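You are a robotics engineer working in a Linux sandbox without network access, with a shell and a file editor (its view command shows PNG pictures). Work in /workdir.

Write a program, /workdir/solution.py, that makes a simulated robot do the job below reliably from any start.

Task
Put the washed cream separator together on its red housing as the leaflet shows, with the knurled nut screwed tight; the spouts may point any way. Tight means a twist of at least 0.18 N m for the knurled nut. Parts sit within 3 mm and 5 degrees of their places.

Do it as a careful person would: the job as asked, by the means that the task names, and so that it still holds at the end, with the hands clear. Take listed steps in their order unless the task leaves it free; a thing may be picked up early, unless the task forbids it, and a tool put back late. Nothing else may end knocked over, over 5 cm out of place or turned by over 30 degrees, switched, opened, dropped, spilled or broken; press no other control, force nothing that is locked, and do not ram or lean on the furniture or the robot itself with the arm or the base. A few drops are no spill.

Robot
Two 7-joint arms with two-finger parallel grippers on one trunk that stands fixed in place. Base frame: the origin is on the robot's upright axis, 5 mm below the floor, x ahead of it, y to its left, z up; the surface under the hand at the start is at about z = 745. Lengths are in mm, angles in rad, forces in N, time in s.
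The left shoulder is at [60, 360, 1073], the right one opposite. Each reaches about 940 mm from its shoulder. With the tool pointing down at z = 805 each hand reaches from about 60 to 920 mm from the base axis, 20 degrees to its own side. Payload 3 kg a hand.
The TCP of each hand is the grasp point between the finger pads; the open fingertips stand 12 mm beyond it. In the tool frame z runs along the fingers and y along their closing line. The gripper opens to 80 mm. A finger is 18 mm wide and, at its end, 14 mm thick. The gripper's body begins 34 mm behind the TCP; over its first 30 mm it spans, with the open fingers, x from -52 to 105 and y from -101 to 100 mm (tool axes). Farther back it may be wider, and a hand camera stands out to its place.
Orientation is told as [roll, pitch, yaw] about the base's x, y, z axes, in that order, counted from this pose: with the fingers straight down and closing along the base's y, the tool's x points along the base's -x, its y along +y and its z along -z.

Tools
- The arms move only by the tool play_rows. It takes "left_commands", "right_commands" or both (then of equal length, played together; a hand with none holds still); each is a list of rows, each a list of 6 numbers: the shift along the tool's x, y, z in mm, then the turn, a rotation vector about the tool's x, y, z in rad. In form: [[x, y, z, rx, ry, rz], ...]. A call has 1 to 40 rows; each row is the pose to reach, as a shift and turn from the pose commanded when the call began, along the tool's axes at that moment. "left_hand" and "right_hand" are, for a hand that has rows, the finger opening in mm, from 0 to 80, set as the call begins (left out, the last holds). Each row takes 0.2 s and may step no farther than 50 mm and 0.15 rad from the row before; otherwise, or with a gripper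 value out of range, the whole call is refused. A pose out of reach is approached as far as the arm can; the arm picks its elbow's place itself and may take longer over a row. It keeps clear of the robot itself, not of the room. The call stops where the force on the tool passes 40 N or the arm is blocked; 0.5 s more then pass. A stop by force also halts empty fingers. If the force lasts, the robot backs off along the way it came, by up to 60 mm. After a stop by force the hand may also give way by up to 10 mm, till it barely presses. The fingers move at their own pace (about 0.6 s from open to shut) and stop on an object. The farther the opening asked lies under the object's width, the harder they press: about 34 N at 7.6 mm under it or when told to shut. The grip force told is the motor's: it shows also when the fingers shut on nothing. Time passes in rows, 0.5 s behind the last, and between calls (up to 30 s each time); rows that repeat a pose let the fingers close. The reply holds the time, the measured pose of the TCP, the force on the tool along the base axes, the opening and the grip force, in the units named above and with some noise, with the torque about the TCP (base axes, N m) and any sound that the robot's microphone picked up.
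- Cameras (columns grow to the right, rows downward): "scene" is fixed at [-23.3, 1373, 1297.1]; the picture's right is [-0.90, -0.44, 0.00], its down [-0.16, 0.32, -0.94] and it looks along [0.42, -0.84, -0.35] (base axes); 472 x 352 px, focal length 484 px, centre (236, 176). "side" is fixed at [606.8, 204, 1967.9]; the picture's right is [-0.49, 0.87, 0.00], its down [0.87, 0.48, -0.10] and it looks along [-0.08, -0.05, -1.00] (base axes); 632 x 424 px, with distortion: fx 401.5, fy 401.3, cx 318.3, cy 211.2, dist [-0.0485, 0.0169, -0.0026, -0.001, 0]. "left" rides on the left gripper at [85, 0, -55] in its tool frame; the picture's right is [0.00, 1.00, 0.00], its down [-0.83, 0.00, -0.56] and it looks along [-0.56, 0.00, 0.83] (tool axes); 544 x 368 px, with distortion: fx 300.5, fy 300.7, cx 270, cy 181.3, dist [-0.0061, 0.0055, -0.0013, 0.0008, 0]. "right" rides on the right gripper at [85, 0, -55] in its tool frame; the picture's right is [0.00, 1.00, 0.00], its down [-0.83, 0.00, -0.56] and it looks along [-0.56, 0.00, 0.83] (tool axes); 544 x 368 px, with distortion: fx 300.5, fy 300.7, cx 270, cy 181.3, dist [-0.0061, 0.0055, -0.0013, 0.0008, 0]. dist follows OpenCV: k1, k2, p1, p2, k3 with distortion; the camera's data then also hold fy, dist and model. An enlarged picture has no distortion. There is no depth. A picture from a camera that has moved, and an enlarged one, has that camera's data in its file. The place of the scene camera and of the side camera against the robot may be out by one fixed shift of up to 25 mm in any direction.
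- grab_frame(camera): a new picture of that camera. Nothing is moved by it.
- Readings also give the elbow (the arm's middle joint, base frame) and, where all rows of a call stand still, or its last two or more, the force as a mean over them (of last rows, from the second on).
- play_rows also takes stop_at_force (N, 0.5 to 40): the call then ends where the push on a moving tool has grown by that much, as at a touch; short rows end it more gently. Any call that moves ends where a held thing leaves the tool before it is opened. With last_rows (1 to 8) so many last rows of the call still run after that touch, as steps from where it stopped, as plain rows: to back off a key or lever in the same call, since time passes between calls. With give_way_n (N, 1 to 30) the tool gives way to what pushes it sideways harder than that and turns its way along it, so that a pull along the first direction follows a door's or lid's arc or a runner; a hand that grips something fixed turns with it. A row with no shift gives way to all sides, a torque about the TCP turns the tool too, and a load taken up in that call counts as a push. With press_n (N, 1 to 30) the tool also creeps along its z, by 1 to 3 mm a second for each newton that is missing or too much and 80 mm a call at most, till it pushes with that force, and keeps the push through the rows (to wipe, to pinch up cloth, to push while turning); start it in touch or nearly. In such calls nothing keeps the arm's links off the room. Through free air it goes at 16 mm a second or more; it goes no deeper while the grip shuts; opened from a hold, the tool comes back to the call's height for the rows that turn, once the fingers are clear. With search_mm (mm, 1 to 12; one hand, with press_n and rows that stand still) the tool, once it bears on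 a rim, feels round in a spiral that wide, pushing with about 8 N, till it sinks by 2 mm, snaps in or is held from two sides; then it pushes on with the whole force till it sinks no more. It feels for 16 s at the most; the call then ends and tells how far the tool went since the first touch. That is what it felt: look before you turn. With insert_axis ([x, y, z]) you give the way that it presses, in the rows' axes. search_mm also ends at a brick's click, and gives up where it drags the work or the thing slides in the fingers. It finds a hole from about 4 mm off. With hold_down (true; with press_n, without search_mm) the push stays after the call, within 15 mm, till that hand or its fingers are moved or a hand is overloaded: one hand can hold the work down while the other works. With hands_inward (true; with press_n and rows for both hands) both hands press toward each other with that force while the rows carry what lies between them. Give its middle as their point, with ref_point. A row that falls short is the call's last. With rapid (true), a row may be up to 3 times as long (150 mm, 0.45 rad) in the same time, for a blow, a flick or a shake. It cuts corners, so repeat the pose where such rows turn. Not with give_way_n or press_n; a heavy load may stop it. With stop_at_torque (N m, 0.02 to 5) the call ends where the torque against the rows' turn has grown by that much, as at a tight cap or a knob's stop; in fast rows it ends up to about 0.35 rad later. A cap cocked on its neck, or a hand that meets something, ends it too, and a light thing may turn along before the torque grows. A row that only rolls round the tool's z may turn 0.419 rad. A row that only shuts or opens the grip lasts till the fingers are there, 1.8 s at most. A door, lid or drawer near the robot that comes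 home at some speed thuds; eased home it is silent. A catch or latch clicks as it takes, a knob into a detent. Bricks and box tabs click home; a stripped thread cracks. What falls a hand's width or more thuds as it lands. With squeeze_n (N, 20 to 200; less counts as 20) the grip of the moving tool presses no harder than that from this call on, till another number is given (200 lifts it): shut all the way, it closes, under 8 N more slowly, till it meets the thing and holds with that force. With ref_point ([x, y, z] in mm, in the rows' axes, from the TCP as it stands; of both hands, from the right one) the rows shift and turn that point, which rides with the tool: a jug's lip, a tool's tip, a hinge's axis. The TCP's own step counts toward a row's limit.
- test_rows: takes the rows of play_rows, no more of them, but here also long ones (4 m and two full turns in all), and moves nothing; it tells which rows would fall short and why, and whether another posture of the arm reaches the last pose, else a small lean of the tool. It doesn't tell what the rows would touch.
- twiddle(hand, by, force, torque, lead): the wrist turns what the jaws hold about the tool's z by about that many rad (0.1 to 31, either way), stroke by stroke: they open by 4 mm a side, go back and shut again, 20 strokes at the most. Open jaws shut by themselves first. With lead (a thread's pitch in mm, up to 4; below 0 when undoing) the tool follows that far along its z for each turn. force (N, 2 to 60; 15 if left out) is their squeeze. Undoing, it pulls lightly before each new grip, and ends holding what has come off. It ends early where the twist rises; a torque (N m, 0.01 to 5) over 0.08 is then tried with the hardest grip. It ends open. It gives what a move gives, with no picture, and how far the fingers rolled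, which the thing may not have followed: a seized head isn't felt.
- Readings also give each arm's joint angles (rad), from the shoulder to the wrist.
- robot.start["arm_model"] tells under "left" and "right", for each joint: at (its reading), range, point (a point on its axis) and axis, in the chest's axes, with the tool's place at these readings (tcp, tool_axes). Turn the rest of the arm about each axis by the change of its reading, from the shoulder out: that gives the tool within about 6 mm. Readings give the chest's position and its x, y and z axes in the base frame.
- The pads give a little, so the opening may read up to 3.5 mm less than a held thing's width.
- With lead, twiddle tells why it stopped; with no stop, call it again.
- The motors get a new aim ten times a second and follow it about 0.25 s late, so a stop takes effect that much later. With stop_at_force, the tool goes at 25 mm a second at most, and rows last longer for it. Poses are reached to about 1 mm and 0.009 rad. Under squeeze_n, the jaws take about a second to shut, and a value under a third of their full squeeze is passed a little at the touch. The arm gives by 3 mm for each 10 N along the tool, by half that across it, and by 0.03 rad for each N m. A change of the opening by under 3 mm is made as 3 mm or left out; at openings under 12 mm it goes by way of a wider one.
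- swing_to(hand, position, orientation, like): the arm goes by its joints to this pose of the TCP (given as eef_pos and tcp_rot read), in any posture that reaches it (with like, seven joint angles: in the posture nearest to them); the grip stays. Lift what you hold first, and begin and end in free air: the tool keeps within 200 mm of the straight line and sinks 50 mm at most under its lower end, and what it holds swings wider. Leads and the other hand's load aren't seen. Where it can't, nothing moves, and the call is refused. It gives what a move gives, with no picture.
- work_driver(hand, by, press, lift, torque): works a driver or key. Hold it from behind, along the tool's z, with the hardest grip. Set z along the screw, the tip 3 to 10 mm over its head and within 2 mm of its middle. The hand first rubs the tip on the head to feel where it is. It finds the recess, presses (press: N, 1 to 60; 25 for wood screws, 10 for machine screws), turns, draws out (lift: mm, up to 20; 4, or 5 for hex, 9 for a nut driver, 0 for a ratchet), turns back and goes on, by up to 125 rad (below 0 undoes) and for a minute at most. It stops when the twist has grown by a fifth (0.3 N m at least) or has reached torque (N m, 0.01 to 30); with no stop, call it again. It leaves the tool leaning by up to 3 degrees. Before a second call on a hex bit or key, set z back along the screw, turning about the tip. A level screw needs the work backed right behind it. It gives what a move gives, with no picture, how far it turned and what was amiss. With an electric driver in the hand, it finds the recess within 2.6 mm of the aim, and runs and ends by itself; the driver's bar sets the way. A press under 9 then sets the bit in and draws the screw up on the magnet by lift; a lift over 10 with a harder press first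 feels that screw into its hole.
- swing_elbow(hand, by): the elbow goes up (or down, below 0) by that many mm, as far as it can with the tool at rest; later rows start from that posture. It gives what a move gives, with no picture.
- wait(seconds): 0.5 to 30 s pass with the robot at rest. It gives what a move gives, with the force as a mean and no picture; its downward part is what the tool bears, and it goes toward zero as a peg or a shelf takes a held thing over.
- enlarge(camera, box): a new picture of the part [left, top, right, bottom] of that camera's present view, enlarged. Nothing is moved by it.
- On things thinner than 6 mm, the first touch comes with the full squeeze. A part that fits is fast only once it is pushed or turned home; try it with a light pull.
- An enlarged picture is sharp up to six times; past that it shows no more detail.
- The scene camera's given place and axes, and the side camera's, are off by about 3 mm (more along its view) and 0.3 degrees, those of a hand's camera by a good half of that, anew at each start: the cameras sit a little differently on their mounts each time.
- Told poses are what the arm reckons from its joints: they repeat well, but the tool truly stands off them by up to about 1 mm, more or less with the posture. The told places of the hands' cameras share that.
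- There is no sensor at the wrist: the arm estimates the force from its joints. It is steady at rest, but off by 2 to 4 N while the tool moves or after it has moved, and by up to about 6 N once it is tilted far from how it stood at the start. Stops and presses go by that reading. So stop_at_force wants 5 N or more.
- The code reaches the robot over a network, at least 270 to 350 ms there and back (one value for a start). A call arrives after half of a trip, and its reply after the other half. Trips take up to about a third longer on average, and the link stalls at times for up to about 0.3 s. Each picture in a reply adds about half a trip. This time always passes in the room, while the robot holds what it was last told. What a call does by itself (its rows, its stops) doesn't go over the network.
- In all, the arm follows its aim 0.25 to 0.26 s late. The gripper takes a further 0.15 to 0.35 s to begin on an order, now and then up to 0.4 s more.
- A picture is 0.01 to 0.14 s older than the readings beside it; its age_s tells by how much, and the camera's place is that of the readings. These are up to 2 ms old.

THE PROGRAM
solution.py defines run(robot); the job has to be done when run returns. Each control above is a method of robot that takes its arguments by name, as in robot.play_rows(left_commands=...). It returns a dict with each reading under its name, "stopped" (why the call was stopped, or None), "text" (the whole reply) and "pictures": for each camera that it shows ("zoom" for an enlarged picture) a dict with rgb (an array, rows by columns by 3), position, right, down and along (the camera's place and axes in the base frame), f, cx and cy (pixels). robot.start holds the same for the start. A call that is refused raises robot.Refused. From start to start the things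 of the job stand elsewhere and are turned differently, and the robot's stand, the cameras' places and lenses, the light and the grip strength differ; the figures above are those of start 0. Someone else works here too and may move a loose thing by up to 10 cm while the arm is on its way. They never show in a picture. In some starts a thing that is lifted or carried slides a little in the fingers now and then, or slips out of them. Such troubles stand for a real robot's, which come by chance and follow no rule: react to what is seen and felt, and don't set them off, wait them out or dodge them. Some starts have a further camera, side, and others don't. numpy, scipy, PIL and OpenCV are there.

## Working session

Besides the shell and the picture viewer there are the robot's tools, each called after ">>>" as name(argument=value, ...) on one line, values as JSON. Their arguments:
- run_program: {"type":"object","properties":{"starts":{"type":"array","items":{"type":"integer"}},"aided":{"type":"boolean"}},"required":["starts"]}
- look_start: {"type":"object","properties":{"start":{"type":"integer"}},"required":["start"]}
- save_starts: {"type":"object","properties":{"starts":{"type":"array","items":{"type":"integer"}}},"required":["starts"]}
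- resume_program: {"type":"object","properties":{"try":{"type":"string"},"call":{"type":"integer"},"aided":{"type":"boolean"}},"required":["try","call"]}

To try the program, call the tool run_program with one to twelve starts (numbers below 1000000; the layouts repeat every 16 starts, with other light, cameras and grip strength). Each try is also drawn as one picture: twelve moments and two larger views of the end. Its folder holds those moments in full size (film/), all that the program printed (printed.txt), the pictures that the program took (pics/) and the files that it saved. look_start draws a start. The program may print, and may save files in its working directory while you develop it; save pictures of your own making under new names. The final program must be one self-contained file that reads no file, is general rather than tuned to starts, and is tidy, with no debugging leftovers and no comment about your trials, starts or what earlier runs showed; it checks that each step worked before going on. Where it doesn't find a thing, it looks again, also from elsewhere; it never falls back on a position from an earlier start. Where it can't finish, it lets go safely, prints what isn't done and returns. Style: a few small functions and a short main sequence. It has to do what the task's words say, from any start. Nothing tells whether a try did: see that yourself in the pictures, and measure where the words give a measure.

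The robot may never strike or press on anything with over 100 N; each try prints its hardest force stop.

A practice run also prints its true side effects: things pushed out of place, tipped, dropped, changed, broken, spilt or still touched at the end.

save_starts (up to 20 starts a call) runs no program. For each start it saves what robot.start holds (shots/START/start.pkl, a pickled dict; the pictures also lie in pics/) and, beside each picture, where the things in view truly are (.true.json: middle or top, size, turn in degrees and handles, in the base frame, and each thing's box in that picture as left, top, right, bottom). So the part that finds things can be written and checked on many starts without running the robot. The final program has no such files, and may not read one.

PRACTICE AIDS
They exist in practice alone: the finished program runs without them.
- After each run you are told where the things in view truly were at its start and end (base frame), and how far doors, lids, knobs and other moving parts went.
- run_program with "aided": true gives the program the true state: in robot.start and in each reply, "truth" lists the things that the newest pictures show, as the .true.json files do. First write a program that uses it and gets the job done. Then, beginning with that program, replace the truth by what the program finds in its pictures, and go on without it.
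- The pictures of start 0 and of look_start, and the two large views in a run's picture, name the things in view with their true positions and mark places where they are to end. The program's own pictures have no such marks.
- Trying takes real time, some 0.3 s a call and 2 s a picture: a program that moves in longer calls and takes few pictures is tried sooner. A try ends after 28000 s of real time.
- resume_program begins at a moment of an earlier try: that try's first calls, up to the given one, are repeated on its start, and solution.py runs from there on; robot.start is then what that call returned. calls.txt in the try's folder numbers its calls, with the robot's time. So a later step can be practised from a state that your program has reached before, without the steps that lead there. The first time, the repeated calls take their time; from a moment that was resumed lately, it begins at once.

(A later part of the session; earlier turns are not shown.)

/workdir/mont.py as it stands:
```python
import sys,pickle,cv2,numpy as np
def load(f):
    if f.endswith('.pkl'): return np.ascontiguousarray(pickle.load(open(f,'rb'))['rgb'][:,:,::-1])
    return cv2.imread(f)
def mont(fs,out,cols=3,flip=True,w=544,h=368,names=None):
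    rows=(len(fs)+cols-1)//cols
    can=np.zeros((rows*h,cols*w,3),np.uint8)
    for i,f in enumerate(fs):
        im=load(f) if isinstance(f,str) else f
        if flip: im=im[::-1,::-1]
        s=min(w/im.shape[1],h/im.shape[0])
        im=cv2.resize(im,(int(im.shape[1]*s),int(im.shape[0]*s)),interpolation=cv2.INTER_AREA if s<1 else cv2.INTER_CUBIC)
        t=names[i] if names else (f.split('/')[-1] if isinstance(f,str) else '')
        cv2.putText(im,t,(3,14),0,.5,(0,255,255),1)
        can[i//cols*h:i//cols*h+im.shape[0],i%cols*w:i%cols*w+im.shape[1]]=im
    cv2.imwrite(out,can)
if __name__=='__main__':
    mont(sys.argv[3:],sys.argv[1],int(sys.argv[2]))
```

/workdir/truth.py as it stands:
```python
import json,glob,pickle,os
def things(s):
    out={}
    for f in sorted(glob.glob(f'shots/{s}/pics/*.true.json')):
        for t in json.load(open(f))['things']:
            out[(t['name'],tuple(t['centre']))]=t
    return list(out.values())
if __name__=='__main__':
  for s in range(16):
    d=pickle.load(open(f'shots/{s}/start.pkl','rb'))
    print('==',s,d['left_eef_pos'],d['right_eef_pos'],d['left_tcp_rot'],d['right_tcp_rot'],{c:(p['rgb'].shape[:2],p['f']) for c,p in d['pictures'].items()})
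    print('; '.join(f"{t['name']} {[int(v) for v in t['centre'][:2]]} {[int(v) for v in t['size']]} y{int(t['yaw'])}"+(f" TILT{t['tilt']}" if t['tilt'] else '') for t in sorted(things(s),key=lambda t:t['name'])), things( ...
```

```bash
cd /workdir && cat src/e_plan.py src/f_act.py; cat hooks.py; cat sm.sh lg.sh sub.py
```

```text
# ---------------------------------------------------------------- choosing a grip

@dataclass
class Plan:
    cost: float
    hand: Hand
    grip: Grip
    take: np.ndarray    # the tool's pose where the part is taken
    give: np.ndarray    # and where it is put


def cheapest(options, complaint):
    """The best of the options, each of which begins with its cost."""
    cost, *option = min(options, key=lambda option: option[0], default=[np.inf])
    if cost == np.inf:
        raise Trouble(complaint)
    return option


def effort(bench, hand, tool, opening, things):
    """How awkward it is to come down on this pose among the things; infinite where it can't be done."""
    strain = max(hand.strain(at) for at in (tool, raised(tool, 60), hand.over(tool, bench.clear + 30)))
    if strain == np.inf:
        return strain
    near = [thing for thing in things if apart(thing.at, tool) < 330]
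    swept = np.vstack([apply(raised(tool, by), hand_points(opening)) for by in (0, 30, 60, 90, 120)])
    room = min(clearance(swept, near), clearance(hand.wrist_points(tool), near))
    return strain + 0.25 * hand.roll(tool) ** 2 + 3 * max(0, 1 - room / 25) ** 2 if room > 3 else np.inf


def ways_to_grip(bench, hand, grip, at, side, lean, things):
    """The possible (effort, tool pose) for one kind of grip, all ways round."""
    tools = [grip.tool(at, hand.bearing(at) + hand.sign * roll, side, lean) for roll in np.arange(-1.75, 1.6, 0.25)]
    whim = 0.15 * min(bench.tries, 4)      # after a failure, another way should get its turn
    rated = [(effort(bench, hand, tool, grip.opening, things) + whim * RNG.random(), tool) for tool in tools]
    return [way for way in rated if way[0] < np.inf]


def bar_cost(thing, grip, take, give, others):
    """The fingers should miss a thing's bar, and a pipe should not end up over things still to be taken."""
    bar = thing.part.bar
    if not bar:
        return 0
    room = bar.distances(apply(inv(thing.at) @ take, hand_points(grip.opening))).min()
    tip = give @ inv(take) @ thing.at @ pose(bar.high)
    over = [max(0, 1 - (apart(tip, other.at) - other.part.radius) / 130) for other in others]
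    return max(0, 4 - room) + 4 * sum(over) * (thing.part is not RING)


def plan_carry(bench, thing, target, upright=False):
    """The easiest way for one hand to bring the thing to the target, or None."""
    grip, plans = thing.part.grips[0 if thing.at[2, 3] > bench.table + 6 else -1], []
    others = [other for other in bench.loose if other is not thing]
    around = [others + bench.stack * int(apart(at, bench.rim.at) > 30) for at in (thing.at, target)]
    leans = [lean for lean in np.arange(-3, 7) / 10 if abs(lean) <= (0 if upright else grip.lean)]
    for hand, side, lean in product(bench.hands, (1, -1) if grip.radius else (1,), leans):
        if min(hand.sign * thing.at[1, 3], hand.sign * target[1, 3]) < -230:
            continue
        takes = ways_to_grip(bench, hand, grip, thing.at, side, lean, around[0])
        gives = takes and ways_to_grip(bench, hand, grip, target, side, lean, around[1])
        for (taking, take), (giving, give) in product(takes, gives):
            cost = taking + giving + 4 * abs(lean) + bar_cost(thing, grip, take, give, others)
            plans.append(Plan(cost + apart(take, hand.rest) / 1000, hand, grip, take, give))
    return min(plans, key=lambda plan: plan.cost, default=None)


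def plan_relay(bench, thing, seat):
    """Where no hand reaches both the thing and its seat: the way to a place from which one does."""
    handy = pose((520, 60 * bench.nearer(seat).sign, 0))
    options = []
    for place in sorted(bench.free_places(thing.part), key=lambda place: apart(place, handy))[:24:3]:
        onward = plan_carry(bench, Thing(thing.part, place), seat, upright=thing.part is NUT)
        plan = onward and plan_carry(bench, thing, place)
        if plan:
            options.append((plan.cost + onward.cost, plan, place))
    return cheapest(options, f"the {thing.part.name} is out of reach")


def plan_set_down(bench, hand):
    """The tool's pose and the place for putting the hand's load back on the table."""
    part, things, ways = hand.load.part, bench.stack + bench.loose, []
    for place, yaw in product(bench.free_places(part), np.arange(8) * np.pi / 4):
        tool = turned(place, yaw) @ inv(hand.load.at)
        if clearance(apply(turned(place, yaw), part.points), things) > 20:
            ways.append((effort(bench, hand, tool, 40, things) + apart(tool, hand.rest) / 500, tool, place))
    return cheapest(ways, "there is no free place on the table")


# ---------------------------------------------------------------- taking and putting

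GAP = 1.2   # mm left under a part as it is let go, so that it is never forced on its seat


def approach(bench, thing, plan):
    """Bring the open fingers over the thing. Gives the thing as it shows from there."""
    hand, part, grip = plan.hand, thing.part, plan.grip
    hold, hover = inv(thing.at) @ plan.take, grip.depth(part) + 35
    bench.go(hand, raised(plan.take, hover), grip.opening)
    for _ in range(3):
        seen = fit(hand.look_at(thing), thing, (4, 4, 4, 0, 0, 0), bench.stack)
        if seen.support < 0.6:
            break
        if np.linalg.norm((seen.at - thing.at)[:3, 3]) < 5:
            return seen
        thing = seen
        hand.move(raised(thing.at @ hold, hover))
    raise Trouble(f"the {part.name} is no longer where it was")


def take(bench, thing, plan):
    hand, part, depth = plan.hand, thing.part, plan.grip.depth(thing.part)
    hold = inv(thing.at) @ plan.take
    bench.loose.remove(thing)
    goal = approach(bench, thing, plan).at @ hold
    hand.settle(raised(goal, depth + 5))
    if hand.feel(raised(hand.aim, (goal - hand.pose)[2, 3])) > 4:
        raise Trouble(f"the fingers met something on the way to the {part.name}")
    if not hand.reply["stopped"]:
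        hand.trim(goal)
    gripped = hand.aim
    hand.load = Thing(part, inv(hand.pose) @ goal @ inv(hold))
    try:
        hand.grip(0)
        hand.move(raised(gripped, 22), step=5, stop_at_force=15)
        hand.look_at_load(bench.stack)
    except Trouble:
        hand.feel(gripped)
        let_go(hand)
        raise


def tool_for(hand, tool, target):
    """The pose, turned like `tool`, that has the hand's load stand upright at the target."""
    return turned(target, yaw_of(tool @ hand.load.at)) @ inv(hand.load.at)


def off_seat(part, at, seat):
    """How far a part is off its seat: to the side, or in height at its bearing rim."""
    return max(apart(at, seat), abs((at - seat)[2, 3]) + tilt_of(at) * min(part.radius, 55))


def line_up(bench, hand, height, offset, rise=0.0):
    """Bring the load to that height over the stack's middle, measuring both in one picture."""
    view = hand.look_at_load(bench.stack, also=[bench.rim])
    bench.follow_rim(view, (1.5, 1.5, rise, 0, 0, 0), [Thing(hand.load.part, view.tool @ hand.load.at)])
    if bench.rim.part is HOUSING:
        bench.axes[hand] = bench.rim.at
    hand.settle(tool_for(hand, hand.aim, pose((*offset, 0)) @ bench.seat(height)))


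def sink(bench, hand, height, nudge=(0, 0)):
    """Lower the load to that height, or till it touches. Tells how much of the way is left."""
    return hand.feel(pose((*nudge, bench.table + height - hand.held[2, 3])) @ hand.aim)


def enter_rim(bench, hand, height, offset):
    """Lead the load's spigot halfway into the stack's rim. Tells whether it went in without catching."""
    if sink(bench, hand, height + 10) > 3:
        return False
    line_up(bench, hand, height + 10, offset)
    sink(bench, hand, height + 4)
    hand.look_at_load(bench.stack)
    return off_seat(hand.load.part, hand.held, bench.seat(height + 4)) < 2.4


def lower_on_seat(bench, hand, give, height):
    """Thread the load on the stack, as far down as the hand can follow it."""
    part, hover = hand.load.part, bench.clear - bench.table
    bench.yaws[part] = yaw_of(give @ hand.load.at)
    bench.carry(hand, tool_for(hand, give, bench.seat(hover)))
    for offset in [(0, 0), (0, 0), (1, 0), (-0.5, 0.9), (-0.5, -0.9)]:
        line_up(bench, hand, hover, offset, rise=1)
        start, points = hand.aim, apply(hand.aim, hand_points(round(hand.opening)))
        free = next((way for way in range(200) if clearance(points - (0, 0, way), bench.stack) < 1), 200)
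        lowest = max(height + GAP, hover - free + 3)
        if part.radius < 50 or enter_rim(bench, hand, height, offset):
            to_axis = (bench.axes.get(hand, bench.stack[0].at) - bench.rim.at)[:2, 3]  # so that play doesn't add up
            sink(bench, hand, lowest, to_axis / max(1, np.hypot(*to_axis)))
            hand.look_at_load(bench.stack)
            if hand.held[2, 3] - bench.table - lowest < (8 if lowest > height + GAP else 5.5 if part is NUT else 3):
                return
        hand.move(start, step=10)
    raise Trouble(f"the {part.name} does not go down on its seat")


def let_go(hand):
    part, hand.load = hand.load.part, None
    hand.grip(min(80, max(part.grips[0].opening, hand.opening + 6)))
    back = hand.aim @ pose((0, 0, -part.grips[0].depth(part) - 5))
    hand.move(back, raised(back, 40), step=15)


def set_down(bench, hand, give, place):
    bench.carry(hand, tool_for(hand, give, raised(place, 22)))
    hand.look_at_load()
    hand.feel(tool_for(hand, give, place))
    bench.loose.insert(0, Thing(hand.load.part, turned(place, yaw_of(hand.held))))
    let_go(hand)


def check_seat(bench, hand):
    """Look for the next part on its seat. Gives it, also if it lies askew; one that sits well joins the stack."""
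    part, height = bench.steps[0]
    seated = Thing(part, turned(bench.seat(height), bench.yaws.get(part, 0)))
    view = hand.look_at(seated, bench.rim)
    for lift, shift, tilt in ((0, 1.5, 0.02), (6, 4, 0.12), (12, 8, 0.2)):
        guess = Thing(part, raised(seated.at, lift))
        seen = fit(view, guess, (shift, shift, 2 + lift, tilt, tilt, 0), bench.stack, pivot=(0, 0, 0))
        if seen.support > 0.65 and off_seat(part, seen.at, seated.at) < {NUT: 5, FLOAT: 3.5}.get(part, 2.8):
            seated.at[:2, 3] = seen.at[:2, 3]
            bench.stack.append(seated)
            return seated
        if seen.support > 0.65 and seen.top > seated.top and lift:
            return seen
    return None


# ---------------------------------------------------------------- the nut

PITCH = 2.0         # mm a turn
NUT_HOME = 165.0    # its height on the hood
TIGHT = 0.32        # N m, well over what the task asks
HOLD_HOOD = Grip(0, 23, 8, 67.5, 80)


def helix(tool, by, pitch=0.0):
    count = int(np.ceil(abs(by) / 0.4)) or 1
    return [tool @ pose((0, 0, a * pitch / (2 * np.pi)), (0, 0, a)) for a in by * np.arange(1, count + 1) / count]


def roll_left(hand, way):
    """How far the wrist can still roll clockwise (way 1) or back (way -1)."""
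    limits = np.add(hand.roll_range, (0.35, -0.35))
    return way * max(way * hand.sign * (hand.reading("joint angles")[6] - limits))


def spin(hand):
    """One long stroke at the nut, pressing lightly. It ends with the fingers open."""
    hand.move(pose(hand.aim[:3, 3], (0, 0, yaw_of(hand.aim))) @ DOWN)
    hand.play(helix(hand.aim, roll_left(hand, -1)))
    pressed = raised(hand.aim, -2.5)
    hand.play([hand.aim, hand.aim, pressed, *helix(pressed, roll_left(hand, 1), 0.75 * PITCH)], 0)
    hand.play([raised(hand.aim, 2.5)] * 3, 42)


def centre_on_nut(bench, hand, gap=0.0):
    """Set the open fingers round the nut, or over it. Tells how high it stands over the housing's foot."""
    *below, nut = bench.stack
    seen = fit(hand.look_at(nut), nut, (2, 2, 3, 0.03, 0.03, 0), below)
    if seen.support < 0.6 or apart(seen.at, bench.rim.at) > 4:
        raise Trouble("the nut does not show on its thread")
    nut.at = pose(seen.at[:3, 3])
    hand.settle(NUT.grips[0].tool(raised(nut.at, gap + 0.5), yaw_of(hand.aim)))
    return nut.at[2, 3] - bench.table


def run_down(bench, hand):
    """Spin the nut down, till it is home or takes the bowl round with it."""
    nut = bench.stack[-1]
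    bench.go(hand, NUT.grips[0].tool(raised(nut.at, 40), hand.bearing(nut.at)), 42)
    centre_on_nut(bench, hand, 15)
    heights = [np.inf, centre_on_nut(bench, hand)]
    for _ in range(16):
        spin(hand)
        heights.append(centre_on_nut(bench, hand))
        if heights[-1] > heights[-3] - 0.8 or NUT_HOME + 1 > heights[-1] > heights[-2] - 0.6:
            break


def holds_on_hood(bench, hand):
    """Poses in which the hand can grip the hood from the side, under the other hand; the easiest first."""
    ways = []
    for yaw, lean in product(np.arange(0.35, 1.75, 0.15), (1.19, 1.08)):
        tool = HOLD_HOOD.tool(bench.stack[-2].at, -hand.sign * yaw, lean=lean)
        cost = sum(effort(bench, hand, tool @ pose((0, 0, -back)), 80, bench.loose) for back in (0, 70))
        ways.append((cost - 0.5 * hand.roll(tool) ** 2 + abs(yaw - 1.4) - 3 * lean, tool))
    return [tool for cost, tool in sorted(ways, key=lambda way: way[0]) if cost < np.inf]


def twist(hand, holder):
    """One short stroke at the nut. Tells the most twist that the holding hand felt."""
    start, felt = hand.aim, [0.0]
    hand.grip(0)
    zero = hand.reply[f"{holder.side}_ft_torque"][2]
    while max(felt) < TIGHT and len(felt) < 14:
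        hand.play(helix(hand.aim, 0.07, PITCH))
        felt.append(zero - hand.reply[f"{holder.side}_ft_torque"][2])
    hand.grip(42)
    hand.move(start)
    return max(felt)


def tighten(bench, hand, hold):
    """The bowl turns freely on its spindle, so the other hand holds it against the nut's twist."""
    holder = bench.other(hand)
    facing = pose(hand.aim[:3, 3], (0, 0, yaw_of(hold) + np.pi + 0.45)) @ DOWN
    hand.play(helix(hand.aim, hand.sign * (hand.roll(hand.aim) - hand.roll(facing))))
    centre_on_nut(bench, hand)
    near, away = hold @ pose((0, 0, -50)), raised(hold @ pose((0, 0, -150)), 30)
    try:
        behind = hold @ pose((0, 0, -340))
        for goal in (pose(behind[:3, 3] - (0, 0, 100), (0, 0, holder.bearing(behind))) @ DOWN, away):
            holder.travel(goal, bench.table + TANK.height + 20, 80)
        holder.move(near, step=25)
        if holder.feel(hold) > 4:
            raise Trouble("the fingers met something on the way to the hood")
        holder.grip(0)
        if abs(holder.opening - HOLD_HOOD.width) > 4:
            raise Trouble("the hood is not held")
        for stroke in range(40):
            felt, stands = twist(hand, holder), centre_on_nut(bench, hand)
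            if felt >= (TIGHT if stroke < 2 else 0.25) and stands < NUT_HOME + 2:
                return
        raise Trouble("the nut does not come tight")
    finally:
        hand.grip(42)
        holder.grip(80)
        if apart(holder.aim, hold) < 120:
            holder.move(near, away, step=25)
        bench.park(holder)


def screw_tight(bench):
    nut = bench.stack[-1]
    hands = sorted(bench.hands, key=lambda hand: apart(hand.rest, nut.at))
    for hand, choice in zip(hands * 2, (0, 0, 3, 3)):
        holds = holds_on_hood(bench, bench.other(hand))
        if holds and hand.strain(NUT.grips[0].tool(raised(nut.at, 40), 0)) < np.inf:
            try:
                run_down(bench, hand)
                return tighten(bench, hand, holds[choice % len(holds)])
            except Trouble as trouble:
                print(f"{NUT.name}: {trouble}")
                hand.grip(42)
    raise Trouble("the nut could not be screwed tight")




import pickle,sys,time
np.set_printoptions(precision=1,suppress=True,linewidth=200)
LOG=open('log.txt','w'); NOW=[0,0]
def log(*a): print('%5.0f'%NOW[0],*a,file=LOG,flush=True)
_print=print
def print(*a,**k):
    _print(*a,**k)
    if 'file' not in k: log('PRINT',*a)
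def _wrap(owner,name,after):
    f=owner[name] if isinstance(owner,dict) else getattr(owner,name)
    def g(*a,**k):
        try: r=f(*a,**k)
        except Trouble as e:
            if name=='play': log('TROUBLE',a[0].side,str(e)[:200],a[0].pose[:3,3],'goal',a[1][-1][:3,3],a[0].reading('contact_force'),a[0].opening,a[0].reading('joint angles'))
            raise
        after(r,*a,**k); return r
    owner.__setitem__(name,g) if isinstance(owner,dict) else setattr(owner,name,g)
def _who():
    f=sys._getframe(3); n=[]
    while f and len(n)<2:
        if f.f_code.co_name not in('g','<genexpr>','<listcomp>'): n.append(f.f_code.co_name)
        f=f.f_back
    return n
def _fit(r,view,thing,*a,**k):
    w=_who()
    if not hasattr(view,'n'): NOW[1]+=1; view.n=NOW[1]; view.b=[]; view.name=w[0]
    view.b.append((r.part.name,r.at))
    pickle.dump(dict(pic=dict(rgb=view.rgb,f=view.f,cx=view.middle[0],cy=view.middle[1]),camera=view.camera,tool=view.tool,opening=view.opening,bodies=view.b),open(f'v{view.n:03d}_{view.name}.pkl','wb'))
    log('  v%d'%view.n,'<'.join(w),r.part.name,r.at[:3,3],'tilt %.1f'%np.degrees(tilt_of(r.at)),'d',(r.at-thing.at)[:3,3],'q %.2f'%r.support,'op',view.opening)
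def _play(r,h,poses,*a,**k):
    NOW[0]=h.reply['time_s']
def _plan(r,bench,thing,target,**k):
    if _who()[0]!='plan_relay': log('PLAN',thing.part.name,thing.at[:2,3],r and (r.hand.side,'cost %.2f'%r.cost,'rolls %.2f %.2f'%(r.hand.roll(r.take),r.hand.roll(r.give)),'lean %.2f'%(np.pi-tilt_of(r.take))))
G=globals()
_wrap(G,'fit',_fit); _wrap(Hand,'play',_play); _wrap(G,'plan_carry',_plan)
_wrap(G,'plan_relay',lambda r,*a:log('RELAY',r[0].hand.side,r[1][:2,3],'cost %.2f'%r[0].cost))
_wrap(Hand,'feel',lambda r,h,g:log('  feel left %.1f'%r,(h.pose-g)[:3,3],'touch' if h.reply['stopped'] else '',h.reading('contact_force')))
_wrap(Hand,'calibrate',lambda r,h:log('calib',(h.mount-h.told_mount)[:3,3]))
_wrap(G,'twist',lambda r,h,o:log('TWIST',r,'brake joints',o.reading('joint angles')))
_wrap(G,'check_seat',lambda r,b,h:log('SEAT',r and r.part.name,r in b.stack,'cpu %.0f'%time.process_time()))
_wrap(Bench,'scan',lambda r,b,p:log('SCAN',p,len(b.loose),'cpu %.0f'%time.process_time()))

_wrap(Hand,'fold',lambda r,h:log('  fold',h.side,'took %.1f'%(h.reply['time_s']-NOW[0]),h.reply['stopped'],(h.pose-h.rest)[:3,3],h.reading('joint angles')))
_wrap(G,'enter_rim',lambda r,b,h,z,o:log('ENTER',h.load.part.name,r,'%.1f'%off_seat(h.load.part,h.held,b.seat(z+4))))
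for d in runs/$1_start*; do echo "== $d $(grep PRINT $d/log.txt | tail -1 | cut -c1-50) | twist $(grep TWIST $d/log.txt | awk '{printf "%.2f ",$3}') | minq $(grep 'check_seat' $d/log.txt | sed 's/.* q //' | awk '{print $1}' | sort -n | head -3 | tr '\n' ' ')"; grep -h "TROUBLE\|RELAY" $d/log.txt | sed 's/; the commanded pose is now the measured one//; s/(the readings are from after the stop)//; s/  */ /g' | cut -c1-250; done
# run t0 t1
awk -v a=$2 -v b=$3 '$1>=a && $1<=b' runs/$1/log.txt | sed 's/look_at_load//; s/; the commanded pose is now the measured one//; s/(the readings are from after the stop)//; s/  */ /g; s/\[ /[/g' | cut -c1-${4:-150}
def sub(f,a,b):
    f='/workdir/'+f; s=open(f).read(); assert a in s,(f,a); open(f,'w').write(s.replace(a,b))
def between(f,a,b,new):
    f='/workdir/'+f; s=open(f).read(); i=s.index(a); j=s.index(b,i+1) if b else len(s); open(f,'w').write(s[:i]+new+s[j:])
```

>>> run_program(starts=[34,43,20,23,25,38])

```text
start 34: the program ran to its end; ended at 1400 s after 808 calls; force stops 0; side effects: none; picture: runs/028_start34/film.png
truly, at the start (base frame, mm): bowl base middle [503.0, 69.0, 785.0], turned -79.0 degrees; rubber ring middle [869.0, 189.0, 756.0], turned -71.0 degrees; cone disc middle [541.0, -50.0, 752.0], turned 166.0 degrees; cone disc middle [588.0, -463.0, 752.0], turned -43.0 degrees; cone disc middle [502.0, -234.0, 752.0], turned 172.0 degrees; cone disc middle [555.0, -322.0, 752.0], turned -77.0 degrees; necked disc middle [620.0, -160.0, 759.0], turned -143.0 degrees; bowl hood middle [476.0, 429.0, 774.0], turned -35.0 degrees; skim milk spout middle [795.0, -111.0, 761.0], turned -63.0 degrees; cream spout middle [735.0, -373.0, 765.0], turned -102.0 degrees; float chamber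 middle [596.0, 266.0, 764.0], turned -111.0 degrees; float middle [433.0, 189.0, 757.0], turned -23.0 degrees; milk tank middle [809.0, 481.0, 801.0], turned -82.0 degrees; knurled nut middle [656.0, -33.0, 748.0], turned 35.0 degrees; ring rest middle [869.0, 189.0, 748.0], turned 19.0 degrees
truly, at the end (base frame, mm): bowl base middle [677.0, 95.0, 878.0], turned -172.0 degrees; rubber ring middle [677.0, 95.0, 843.0], turned 130.0 degrees; cone disc middle [677.0, 95.0, 854.0], turned 68.0 degrees; cone disc middle [677.0, 95.0, 872.0], turned -98.0 degrees; cone disc middle [677.0, 95.0, 860.0], turned 89.0 degrees; cone disc middle [677.0, 95.0, 866.0], turned -150.0 degrees; necked disc middle [677.0, 95.0, 885.0], turned 131.0 degrees; bowl hood middle [676.0, 95.0, 877.0], turned -169.0 degrees; skim milk spout middle [710.0, 68.0, 869.0], turned -39.0 degrees; cream spout middle [633.0, 88.0, 903.0], turned -171.0 degrees; float chamber middle [677.0, 95.0, 940.0], turned -138.0 degrees; float middle [676.0, 95.0, 943.0], turned -21.0 degrees; milk tank middle [676.0, 95.0, 1013.0], turned -115.0 degrees; knurled nut middle [677.0, 95.0, 914.0], turned -90.0 degrees
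The separator is put together.

start 43: the program ran to its end; ended at 1419 s after 870 calls; force stops 0; side effects: none; picture: runs/028_start43/film.png
truly, at the start (base frame, mm): bowl base middle [558.0, 50.0, 784.0], turned -82.0 degrees; rubber ring middle [848.0, 176.0, 755.0], turned -115.0 degrees; cone disc middle [585.0, -102.0, 750.0], turned -119.0 degrees; cone disc middle [590.0, -188.0, 750.0], turned -81.0 degrees; cone disc middle [607.0, -281.0, 750.0], turned 92.0 degrees; cone disc middle [639.0, -441.0, 750.0], turned -100.0 degrees; necked disc middle [687.0, -112.0, 757.0], turned -138.0 degrees; bowl hood middle [589.0, 475.0, 772.0], turned -44.0 degrees; skim milk spout middle [843.0, -171.0, 759.0], turned -92.0 degrees; cream spout middle [813.0, -426.0, 763.0], turned 166.0 degrees; float chamber middle [670.0, 230.0, 762.0], turned -41.0 degrees; float middle [531.0, 224.0, 755.0], turned -145.0 degrees; milk tank middle [815.0, 500.0, 800.0], turned 155.0 degrees; knurled nut middle [715.0, -229.0, 747.0], turned -133.0 degrees; ring rest middle [848.0, 176.0, 747.0], turned -25.0 degrees
truly, at the end (base frame, mm): bowl base middle [754.0, 38.0, 877.0], turned 36.0 degrees; rubber ring middle [754.0, 38.0, 842.0], turned -30.0 degrees; cone disc middle [754.0, 38.0, 852.0], turned 17.0 degrees; cone disc middle [755.0, 38.0, 858.0], turned 57.0 degrees; cone disc middle [755.0, 38.0, 864.0], turned -141.0 degrees; cone disc middle [755.0, 38.0, 870.0], turned 56.0 degrees; necked disc middle [755.0, 38.0, 883.0], turned -12.0 degrees; bowl hood middle [755.0, 38.0, 875.0], turned 41.0 degrees; skim milk spout middle [779.0, 2.0, 867.0], turned -56.0 degrees; cream spout middle [711.0, 42.0, 901.0], turned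 175.0 degrees; float chamber middle [755.0, 39.0, 938.0], turned -50.0 degrees; float middle [754.0, 40.0, 941.0], turned -153.0 degrees; milk tank middle [755.0, 39.0, 1012.0], turned 104.0 degrees; knurled nut middle [754.0, 38.0, 912.0], turned -16.0 degrees
cone disc: the cone disc is no longer where it was
cream spout: stopped in row 10 (right hand): the held thing left the tool; the commanded pose is now the measured one
The separator is put together.

start 20: the program ran to its end; ended at 673 s after 373 calls; force stops 0; side effects: none; picture: runs/028_start20/film.png
truly, at the start (base frame, mm): bowl base middle [306.0, 76.0, 793.0], turned -177.0 degrees; rubber ring middle [604.0, 181.0, 764.0], turned -86.0 degrees; cone disc middle [430.0, -114.0, 759.0], turned 138.0 degrees; cone disc middle [332.0, -140.0, 759.0], turned 21.0 degrees; cone disc middle [375.0, -241.0, 759.0], turned -114.0 degrees; cone disc middle [316.0, -384.0, 759.0], turned 146.0 degrees; necked disc middle [435.0, 160.0, 766.0], turned -99.0 degrees; bowl hood middle [477.0, 539.0, 781.0], turned -139.0 degrees; skim milk spout middle [651.0, -149.0, 768.0], turned 1.0 degrees; cream spout middle [544.0, -447.0, 772.0], turned -98.0 degrees; float chamber middle [455.0, 269.0, 771.0], turned -101.0 degrees; float middle [345.0, 365.0, 764.0], turned -91.0 degrees; milk tank middle [714.0, 408.0, 809.0], turned -32.0 degrees; knurled nut middle [419.0, 96.0, 756.0], turned -180.0 degrees; ring rest middle [604.0, 181.0, 756.0], turned 4.0 degrees
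truly, at the end (base frame, mm): bowl base middle [532.0, 24.0, 886.0], turned -163.0 degrees; rubber ring middle [532.0, 24.0, 851.0], turned -145.0 degrees; cone disc middle [532.0, 24.0, 861.0], turned 143.0 degrees; cone disc middle [531.0, 24.0, 867.0], turned 21.0 degrees; cone disc middle [532.0, 25.0, 873.0], turned -95.0 degrees; cone disc middle [532.0, 25.0, 879.0], turned -162.0 degrees; necked disc middle [532.0, 25.0, 892.0], turned -56.0 degrees; bowl hood middle [532.0, 25.0, 884.0], turned 163.0 degrees; skim milk spout middle [651.0, -149.0, 768.0], turned 1.0 degrees; cream spout middle [544.0, -447.0, 772.0], turned -98.0 degrees; float chamber middle [455.0, 269.0, 771.0], turned -101.0 degrees; float middle [345.0, 365.0, 764.0], turned -91.0 degrees; milk tank middle [714.0, 408.0, 809.0], turned -32.0 degrees; knurled nut middle [423.0, 92.0, 756.0], turned 170.0 degrees
rubber ring: it does not show on its seat
knurled nut: stopped in row 4 (left hand): the held thing left the tool; the commanded pose is now the measured one
knurled nut: the knurled nut is not held as it should be
knurled nut: the knurled nut is no longer where it was
knurled nut: the knurled nut is not held as it should be
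knurled nut: the knurled nut is not held as it should be
knurled nut: the knurled nut is no longer where it was
knurled nut: the knurled nut is not held as it should be
knurled nut: the knurled nut is not held as it should be
knurled nut: the knurled nut is not held as it should be
knurled nut: the knurled nut is not held as it should be
Stopped: the knurled nut could not be put in its place. Not put on: knurled nut, skim milk spout, cream spout, float chamber, float, milk tank

start 23: the program ran to its end; ended at 1378 s after 799 calls; force stops 1, the hardest at 40 N; side effects: none; picture: runs/028_start23/film.png
truly, at the start (base frame, mm): bowl base middle [531.0, -69.0, 780.0], turned -127.0 degrees; rubber ring middle [855.0, 23.0, 751.0], turned -124.0 degrees; cone disc middle [543.0, -175.0, 746.0], turned -82.0 degrees; cone disc middle [629.0, -246.0, 746.0], turned -61.0 degrees; cone disc middle [678.0, -351.0, 746.0], turned 164.0 degrees; cone disc middle [478.0, -429.0, 746.0], turned -9.0 degrees; necked disc middle [508.0, 37.0, 753.0], turned 177.0 degrees; bowl hood middle [546.0, 364.0, 768.0], turned -78.0 degrees; skim milk spout middle [830.0, -253.0, 755.0], turned -93.0 degrees; cream spout middle [727.0, -527.0, 759.0], turned -67.0 degrees; float chamber middle [649.0, 136.0, 758.0], turned -88.0 degrees; float middle [527.0, 263.0, 751.0], turned 89.0 degrees; milk tank middle [820.0, 368.0, 796.0], turned 42.0 degrees; knurled nut middle [720.0, -237.0, 743.0], turned -26.0 degrees
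truly, at the end (base frame, mm): bowl base middle [710.0, -58.0, 873.0], turned 133.0 degrees; rubber ring middle [710.0, -58.0, 838.0], turned 119.0 degrees; cone disc middle [709.0, -58.0, 848.0], turned -172.0 degrees; cone disc middle [709.0, -58.0, 854.0], turned -112.0 degrees; cone disc middle [709.0, -58.0, 860.0], turned 138.0 degrees; cone disc middle [709.0, -58.0, 866.0], turned -67.0 degrees; necked disc middle [709.0, -58.0, 879.0], turned 67.0 degrees; bowl hood middle [710.0, -57.0, 871.0], turned 156.0 degrees; skim milk spout middle [752.0, -73.0, 863.0], turned -19.0 degrees; cream spout middle [742.0, -28.0, 897.0], turned 42.0 degrees; float chamber middle [710.0, -57.0, 934.0], turned -86.0 degrees; float middle [711.0, -57.0, 937.0], turned 69.0 degrees; milk tank middle [711.0, -56.0, 1008.0], turned 20.0 degrees; knurled nut middle [710.0, -58.0, 909.0], turned -145.0 degrees
cone disc: the cone disc is no longer where it was
cream spout: stopped in row 1 (right hand): the force on the tool passed its limit at 40 N (the readings are from after the stop); the commanded pose is now the measured one
The separator is put together.

start 25: the program ran to its end; ended at 436 s after 216 calls; force stops 0; side effects: none; picture: runs/028_start25/film.png
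truly, at the start (base frame, mm): bowl base middle [540.0, 42.0, 790.0], turned 59.0 degrees; rubber ring middle [822.0, 66.0, 761.0], turned -80.0 degrees; cone disc middle [559.0, -182.0, 757.0], turned 167.0 degrees; cone disc middle [586.0, -90.0, 757.0], turned -20.0 degrees; cone disc middle [459.0, -241.0, 757.0], turned -38.0 degrees; cone disc middle [466.0, -492.0, 757.0], turned 57.0 degrees; necked disc middle [793.0, -91.0, 764.0], turned -58.0 degrees; bowl hood middle [615.0, 463.0, 778.0], turned -161.0 degrees; skim milk spout middle [742.0, -252.0, 766.0], turned -97.0 degrees; cream spout middle [625.0, -346.0, 770.0], turned 83.0 degrees; float chamber middle [584.0, 177.0, 769.0], turned -93.0 degrees; float middle [557.0, 305.0, 762.0], turned 80.0 degrees; milk tank middle [821.0, 413.0, 806.0], turned 6.0 degrees; knurled nut middle [529.0, -324.0, 753.0], turned 19.0 degrees; leaflet middle [955.0, -357.0, 880.0], turned -90.0 degrees
truly, at the end (base frame, mm): bowl base middle [690.0, -6.0, 883.0], turned 62.0 degrees; rubber ring middle [691.0, -6.0, 848.0], turned -117.0 degrees; cone disc middle [691.0, -6.0, 865.0], turned 177.0 degrees; cone disc middle [691.0, -6.0, 859.0], turned -32.0 degrees; cone disc middle [691.0, -6.0, 871.0], turned -26.0 degrees; cone disc middle [690.0, -5.0, 877.0], turned 104.0 degrees; necked disc middle [852.0, -57.0, 764.0], turned -56.0 degrees; bowl hood middle [615.0, 463.0, 778.0], turned -161.0 degrees; skim milk spout middle [742.0, -252.0, 766.0], turned -97.0 degrees; cream spout middle [625.0, -346.0, 770.0], turned 83.0 degrees; float chamber middle [584.0, 177.0, 769.0], turned -93.0 degrees; float middle [557.0, 305.0, 762.0], turned 80.0 degrees; milk tank middle [821.0, 413.0, 806.0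], turned 6.0 degrees; knurled nut middle [529.0, -324.0, 753.0], turned 19.0 degrees
rubber ring: it does not show on its seat
necked disc: the necked disc is no longer where it was
necked disc: the necked disc is out of reach
necked disc: the necked disc is out of reach
necked disc: the necked disc is out of reach
necked disc: the necked disc is out of reach
necked disc: the necked disc is out of reach
necked disc: the necked disc is out of reach
necked disc: the necked disc is out of reach
necked disc: the necked disc is out of reach
necked disc: the right hand fell short
Stopped: the necked disc could not be put in its place. Not put on: necked disc, bowl hood, knurled nut, skim milk spout, cream spout, float chamber, float, milk tank

start 38: the program ran to its end; ended at 1353 s after 821 calls; force stops 0; side effects: none; picture: runs/028_start38/film.png
truly, at the start (base frame, mm): bowl base middle [575.0, 12.0, 790.0], turned 81.0 degrees; rubber ring middle [868.0, 59.0, 762.0], turned -67.0 degrees; cone disc middle [617.0, -95.0, 757.0], turned 137.0 degrees; cone disc middle [552.0, -232.0, 757.0], turned -81.0 degrees; cone disc middle [596.0, -350.0, 757.0], turned -102.0 degrees; cone disc middle [707.0, -525.0, 757.0], turned -76.0 degrees; necked disc middle [639.0, -210.0, 764.0], turned -94.0 degrees; bowl hood middle [632.0, 374.0, 779.0], turned 103.0 degrees; skim milk spout middle [848.0, -266.0, 766.0], turned -92.0 degrees; cream spout middle [732.0, -359.0, 770.0], turned 91.0 degrees; float chamber middle [575.0, 161.0, 769.0], turned -98.0 degrees; float middle [694.0, 196.0, 762.0], turned 168.0 degrees; milk tank middle [882.0, 389.0, 806.0], turned -74.0 degrees; knurled nut middle [746.0, -206.0, 753.0], turned -97.0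 degrees
truly, at the end (base frame, mm): bowl base middle [751.0, -13.0, 883.0], turned 61.0 degrees; rubber ring middle [752.0, -13.0, 849.0], turned -2.0 degrees; cone disc middle [751.0, -13.0, 859.0], turned 127.0 degrees; cone disc middle [751.0, -13.0, 865.0], turned -80.0 degrees; cone disc middle [751.0, -13.0, 871.0], turned -87.0 degrees; cone disc middle [751.0, -13.0, 877.0], turned -48.0 degrees; necked disc middle [751.0, -12.0, 890.0], turned -91.0 degrees; bowl hood middle [751.0, -13.0, 882.0], turned 62.0 degrees; skim milk spout middle [789.0, -36.0, 874.0], turned -31.0 degrees; cream spout middle [709.0, -23.0, 908.0], turned -167.0 degrees; float chamber middle [752.0, -13.0, 945.0], turned -76.0 degrees; float middle [752.0, -14.0, 948.0], turned 154.0 degrees; milk tank middle [752.0, -13.0, 1018.0], turned -119.0 degrees; knurled nut middle [751.0, -13.0, 919.0], turned -122.0 degrees
cone disc: the cone disc is no longer where it was
The separator is put together.
```

```bash
cd /workdir && grep -n "PRINT" runs/028_start20/log.txt | cut -c1-110 | head -5; grep -B6 -A4 "does not show on its seat" runs/028_start20/log.txt runs/028_start25/log.txt -h| cut -c1-170
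```

```text
64:  128 PRINT rubber ring: it does not show on its seat
141:  393 PRINT knurled nut: stopped in row 4 (left hand): the held thing left the tool; the commanded pose is
155:  441 PRINT knurled nut: the knurled nut is not held as it should be
163:  459 PRINT knurled nut: the knurled nut is no longer where it was
173:  492 PRINT knurled nut: the knurled nut is not held as it should be
  113   v26 follow_rim<line_up housing [531.8  24.2 749.8] tilt 0.0 d [-0.2 -0.   0. ] q 0.93 op 5.4
  124   feel left 0.0 [ 1.1 -0.2 -0.2]  [-1.   0.6  0.6]
  124   v27 look_at_load<lower_on_seat rubber ring [532.3  25.2 881.2] tilt 1.2 d [-0.1  1.3  1.1] q 0.97 op 5.4
  128   v28 check_seat<bring rubber ring [531.9  25.1 850.9] tilt 2.5 d [0.1 0.8 2.1] q 0.85 op 12.4
  128   v28 check_seat<bring rubber ring [531.9  25.  850.9] tilt 2.7 d [ 0.1  0.8 -4. ] q 0.86 op 12.4
  128 SEAT rubber ring False cpu 29
  128 PRINT rubber ring: it does not show on its seat
  132   v29 check_seat<clear_stack rubber ring [532.   23.7 847.8] tilt 0.8 d [ 0.2 -0.5 -1. ] q 0.91 op 80.0
  132 SEAT rubber ring True cpu 30
  136   v30 scan<look_again cone disc [892.8 -63.8 749.3] tilt 0.0 d [ 0.1 -0.4 -0.5] q 0.34 op 80.0
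  136   v30 scan<look_again necked disc [883.1 -58.9 751.5] tilt 0.0 d [ 5.5 -0.4  1.7] q 0.36 op 80.0
--
  129   v26 follow_rim<line_up housing [690.7  -5.4 746.9] tilt 0.0 d [-0.2 -0.2 -0.1] q 0.97 op 5.3
  136   feel left -0.4 [ 0.7  0.3 -0.2]  [0.8 1.1 0.3]
  136   v27 look_at_load<lower_on_seat rubber ring [691.3  -3.8 879.4] tilt 0.7 d [-0.2  1.4  1.1] q 0.91 op 5.3
  140   v28 check_seat<bring rubber ring [690.9  -4.8 848.1] tilt 2.9 d [0.2 0.6 2.2] q 0.91 op 12.4
  140   v28 check_seat<bring rubber ring [690.9  -4.8 848. ] tilt 3.1 d [ 0.2  0.6 -3.9] q 0.91 op 12.4
  140 SEAT rubber ring False cpu 30
  140 PRINT rubber ring: it does not show on its seat
  145   v29 check_seat<clear_stack rubber ring [691.5  -6.5 845. ] tilt 0.4 d [ 0.8 -1.1 -0.8] q 0.88 op 79.7
  145 SEAT rubber ring True cpu 31
  148   v30 scan<look_again necked disc [ 884.1 -214.9  744.7] tilt 0.0 d [-5.1 -7.8 -2.2] q 0.24 op 79.7
  148   v30 scan<look_again float [ 893.1 -216.6  734.8] tilt 0.0 d [ -3.7  -4.2 -12. ] q 0.26 op 79.7
```

```bash
cd /workdir && t=$(grep "PLAN knurled" runs/028_start20/log.txt | head -1 | awk '{print $1}'); sh lg.sh 028_start20 $t $((t+95)) 190
```

```text
 375 v60 check_seat<bring bowl hood [532.4 23.5 852.3] tilt 0.4 d [0.5 -0.7 -0.5] q 0.89 op 56.5
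 375 SEAT bowl hood True cpu 47
 375 PLAN knurled nut [419.8 90.9] ('left', 'cost 1.58', 'rolls 0.75 0.00', 'lean 0.00')
 379 v61 approach<take knurled nut [420. 95.9 748.5] tilt 0.0 d [0.2 5.1 4. ] q 1.00 op 46.6
 381 v62 approach<take knurled nut [420.3 95.8 748.3] tilt 0.0 d [0.4 -0.1 -0.3] q 1.00 op 46.6
 389 feel left -0.3 [-0. -0.1 -0.4] [-2.2 1. 0.7]
 393 v63 <take knurled nut [420.7 95.7 770.1] tilt 0.5 d [0.6 -0.2 0.1] q 0.99 op 31.6
 393 TROUBLE left stopped in row 4 (left hand): the held thing left the tool [421.4 95.4 843.7] goal [531.4 24.5 963.9] [-0.7 -0.5 0.4] 0.0 [0.6 0.2 0.1 2.6 -0. 0.4 0.8]
 393 PRINT knurled nut: stopped in row 4 (left hand): the held thing left the tool
 403 v64 check_seat<clear_stack knurled nut [527.1 25.7 918.4] tilt 2.5 d [-4.8 1.5 -5.4] q 0.30 op 80.0
 403 v64 check_seat<clear_stack knurled nut [518. 33.8 928.1] tilt 1.2 d [-13.9 9.6 -1.6] q 0.63 op 80.0
 403 v64 check_seat<clear_stack knurled nut [518. 33.8 928.1] tilt 1.2 d [-13.9 9.6 -7.6] q 0.63 op 80.0
 403 SEAT None False cpu 50
 408 v65 check_seat<clear_stack knurled nut [524.1 25.1 916.8] tilt 1.3 d [-7.8 0.9 -6.9] q 0.33 op 80.0
 408 v65 check_seat<clear_stack knurled nut [515.1 24.2 928.4] tilt 1.1 d [-16.8 0. -1.3] q 0.65 op 80.0
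 408 SEAT knurled nut False cpu 51
 408 PLAN knurled nut [515.1 24.2] ('right', 'cost 0.47', 'rolls -0.25 -0.25', 'lean 0.02')
 412 fold left took 1.6 None [-0.3 -0.4 -0.7] [-0. -0.8 -0.1 2.6 -0. 1.3 -0.1]
 417 v66 approach<take knurled nut [521.4 14.5 922.3] tilt 1.1 d [6.3 -9.7 -6.1] q 0.66 op 45.7
 419 v67 approach<take knurled nut [522.4 12.6 921.5] tilt 1.1 d [1. -1.8 -0.8] q 0.62 op 45.7
 428 feel left 0.4 [0. -0.1 0.7] [-0.5 -0.3 0.6]
 437 feel left 3.9 [0.7 0.3 4.1] touch [-2. -0.9 0.7]
 441 PRINT knurled nut: the knurled nut is not held as it should be
 444 fold right took 1.8 None [-0.6 0.1 0.2] [0. -0.8 0.1 2.6 0.1 1.3 0.1]
 449 v68 check_seat<clear_stack knurled nut [526.2 28.6 916. ] tilt 1.5 d [-5.7 4.4 -7.7] q 0.30 op 80.0
 449 v68 check_seat<clear_stack knurled nut [517.5 34.2 928.9] tilt 2.8 d [-14.3 10. -0.8] q 0.66 op 80.0
 449 SEAT knurled nut False cpu 54
 449 PLAN knurled nut [517.5 34.2] ('right', 'cost 0.56', 'rolls -0.50 0.50', 'lean 0.05')
 454 fold left took 1.9 None [-0.4 -0.3 -0.2] [-0. -0.8 -0.1 2.6 -0. 1.3 -0.1]
 459 v69 approach<take knurled nut [526.4 16. 918.8] tilt 2.8 d [8.9 -18.2 -10.1] q 0.55 op 45.6
 459 PRINT knurled nut: the knurled nut is no longer where it was
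 463 fold right took 1.7 None [-0.7 0.1 0.5] [0. -0.8 0.1 2.6 0. 1.3 0.1]
 468 v70 check_seat<clear_stack knurled nut [523.9 28.1 917.6] tilt 1.5 d [-8. 4. -6.2] q 0.36 op 80.0
 468 v70 check_seat<clear_stack knurled nut [517.7 34.1 929.1] tilt 3.1 d [-14.1 9.9 -0.6] q 0.69 op 80.0
 468 SEAT knurled nut False cpu 56
 468 PLAN knurled nut [517.7 34.1] ('left', 'cost 0.59', 'rolls 0.25 -0.75', 'lean 0.05')
```

```bash
cd /workdir && cat t5.py | head -50; cat t6.py | head -40; cat dev.py | head -30; t=$(grep "PLAN necked" runs/028_start25/log.txt | head -1 | awk '{print $1}'); sh lg.sh 028_start25 $t 9999 200 | grep -v " v[0-9]* " | head -30;  grep TROUBLE runs/028_start25/log.txt | cut -c1-250
```

```text
from dev import *
from truth import things
class R: pass
def mkbench(s):
    r=R(); r.start=pickle.load(open(f'shots/{s}/start.pkl','rb')); b=Bench(r)
    BY={p.name:p for p,_ in STEPS}
    for t in things(s):
        if t['name'] in BY:
            p=BY[t['name']]; a=pose((*t['centre'][:2],t['foot_top_z'][0]),(0,0,np.radians(t['yaw'])))
            b.loose.append(Thing(p,a@pose((-44,0,0)) if p in(SKIM,CREAM) else a)); b.on_table.append(b.loose[-1].at)
    return b
if __name__=='__main__':
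    b=mkbench(0); b.stack=[Thing(HOUSING,pose((552,190,744.4))),Thing(BASE,pose((552,190,837.4)))]
    for p,h in ((DISC,102),(HOOD,103),(CREAM,138),(TANK,212)):
        t=[t for t in b.loose if t.part is p][-1]; t0=time.time(); pl=plan_carry(b,t,b.seat(h)); t1=time.time(); H=pl.hand
        b.loose.remove(t); H.load=Thing(p,inv(pl.take)@t.at); H.aim=raised(pl.take,22)
        H.follow=lambda ps,**k:print(p.name,[int((q@H.load.at)[2,3]-b.table) for q in ps]); b.carry(H,raised(pl.give,b.clear-b.table-h)); print(t1-t0,time.time()-t1)
        t1=time.time(); print(plan_set_down(b,H)[1][:3,3],time.time()-t1); H.load=None
from dev import *
from PIL import Image
def wides(run,first=0):
    for f in sorted(glob.glob(f'runs/{run}/pics/*_zoom.json')):
        j=json.load(open(f)); n=int(f.split('/')[-1][:3])
        if n>=first and j['f']<420:
            j['rgb']=np.array(Image.open(f[:-4]+'png').convert('RGB'))
            yield n,mkview(j,'left',80)
if __name__=='__main__':
  ims=[]
  for run,first,p in(('021_start11',55,(633,72,764)),):
    for n,v in wides(run,first):
        u=v.project(np.array(p,float)).astype(int)
        if 50<u[0]<490 and 40<u[1]<328: ims.append(cv2.resize(v.rgb[u[1]-40:u[1]+40,u[0]-50:u[0]+50,::-1],None,fx=4,fy=4,interpolation=cv2.INTER_CUBIC)); print(n)
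  cv2.imwrite('pics/m1.png',np.hstack(ims[:4]))
import glob,pickle,time,json,sys
exec(''.join(open(f).read() for f in sorted(glob.glob('/workdir/src/[a-y]_*.py'))))
from mont import mont
np.set_printoptions(precision=2,suppress=True,linewidth=200)
_a=np.array([-85,0,125])/np.hypot(85,125); MR=np.column_stack([[0,1,0],np.cross(_a,[0,1,0]),_a])
TOLD={'left':[84.5,.5,-54.9],'right':[85.1,-.1,-55.65]}
def mkview(p,side,opening,err=np.eye(4)):
    cam=pose(p['position'],Rotation.from_matrix(np.column_stack([p['right'],p['down'],p['along']])).as_rotvec())
    mount=pose(TOLD[side],Rotation.from_matrix(MR).as_rotvec()); tool=cam@inv(mount)
    return View(p,tool@err@mount,tool,opening)
def draw(view,ptsets,gamma=.7):
    im=np.ascontiguousarray((255*(view.rgb[:,:,::-1]/255)**gamma).astype(np.uint8))
    for pts,col in zip(ptsets,[(0,0,255),(0,255,0),(255,0,255),(255,255,0)]*20):
        for u in view.project(pts): cv2.circle(im,tuple(int(v) for v in np.round(u*8)),8,col,-1,cv2.LINE_AA,3)
    return im
 313 SEAT cone disc True cpu 43
 313 PLAN necked disc [795.2 -91.6] ('right', 'cost 2.20', 'rolls -1.50 0.00', 'lean 0.00')
 319 PRINT necked disc: the necked disc is no longer where it was
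 325 SEAT None False cpu 46
 330 SEAT None False cpu 48
 335 SEAT None False cpu 49
 339 SCAN [695. -91.7] 8 cpu 53
 339 PLAN necked disc [852.6 -57.7] None
 339 PRINT necked disc: the necked disc is out of reach
 352 SEAT None False cpu 59
 356 SEAT None False cpu 61
 362 SEAT None False cpu 62
 366 SCAN [513.1 -126.3] 8 cpu 64
 366 PLAN necked disc [852.6 -57.7] None
 366 PRINT necked disc: the necked disc is out of reach
 375 SCAN [412.6 -126. ] 8 cpu 72
 375 PLAN necked disc [852.6 -57.7] None
 375 PRINT necked disc: the necked disc is out of reach
 386 SCAN [312.6 -126.5] 8 cpu 79
 386 PLAN necked disc [852.6 -57.7] None
 386 PRINT necked disc: the necked disc is out of reach
 397 SCAN [212.7 -126.7] 8 cpu 85
 397 PLAN necked disc [852.6 -57.7] None
 397 PRINT necked disc: the necked disc is out of reach
 405 SCAN [141.1 -83.2] 8 cpu 91
 405 PLAN necked disc [852.6 -57.7] None
 405 PRINT necked disc: the necked disc is out of reach
 414 SCAN [52.5 -43. ] 8 cpu 97
 414 PLAN necked disc [852.6 -57.7] None
 414 PRINT necked disc: the necked disc is out of reach
  422 TROUBLE right the right hand fell short [ -40.3  -30.7 1146.7] goal [-140.8  -30.7 1146.7] [-0.6 -0.4  0.1] 79.7 [ 1.4 -0.6  0.4  2.3  0.2  1.6 -0.2]
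```

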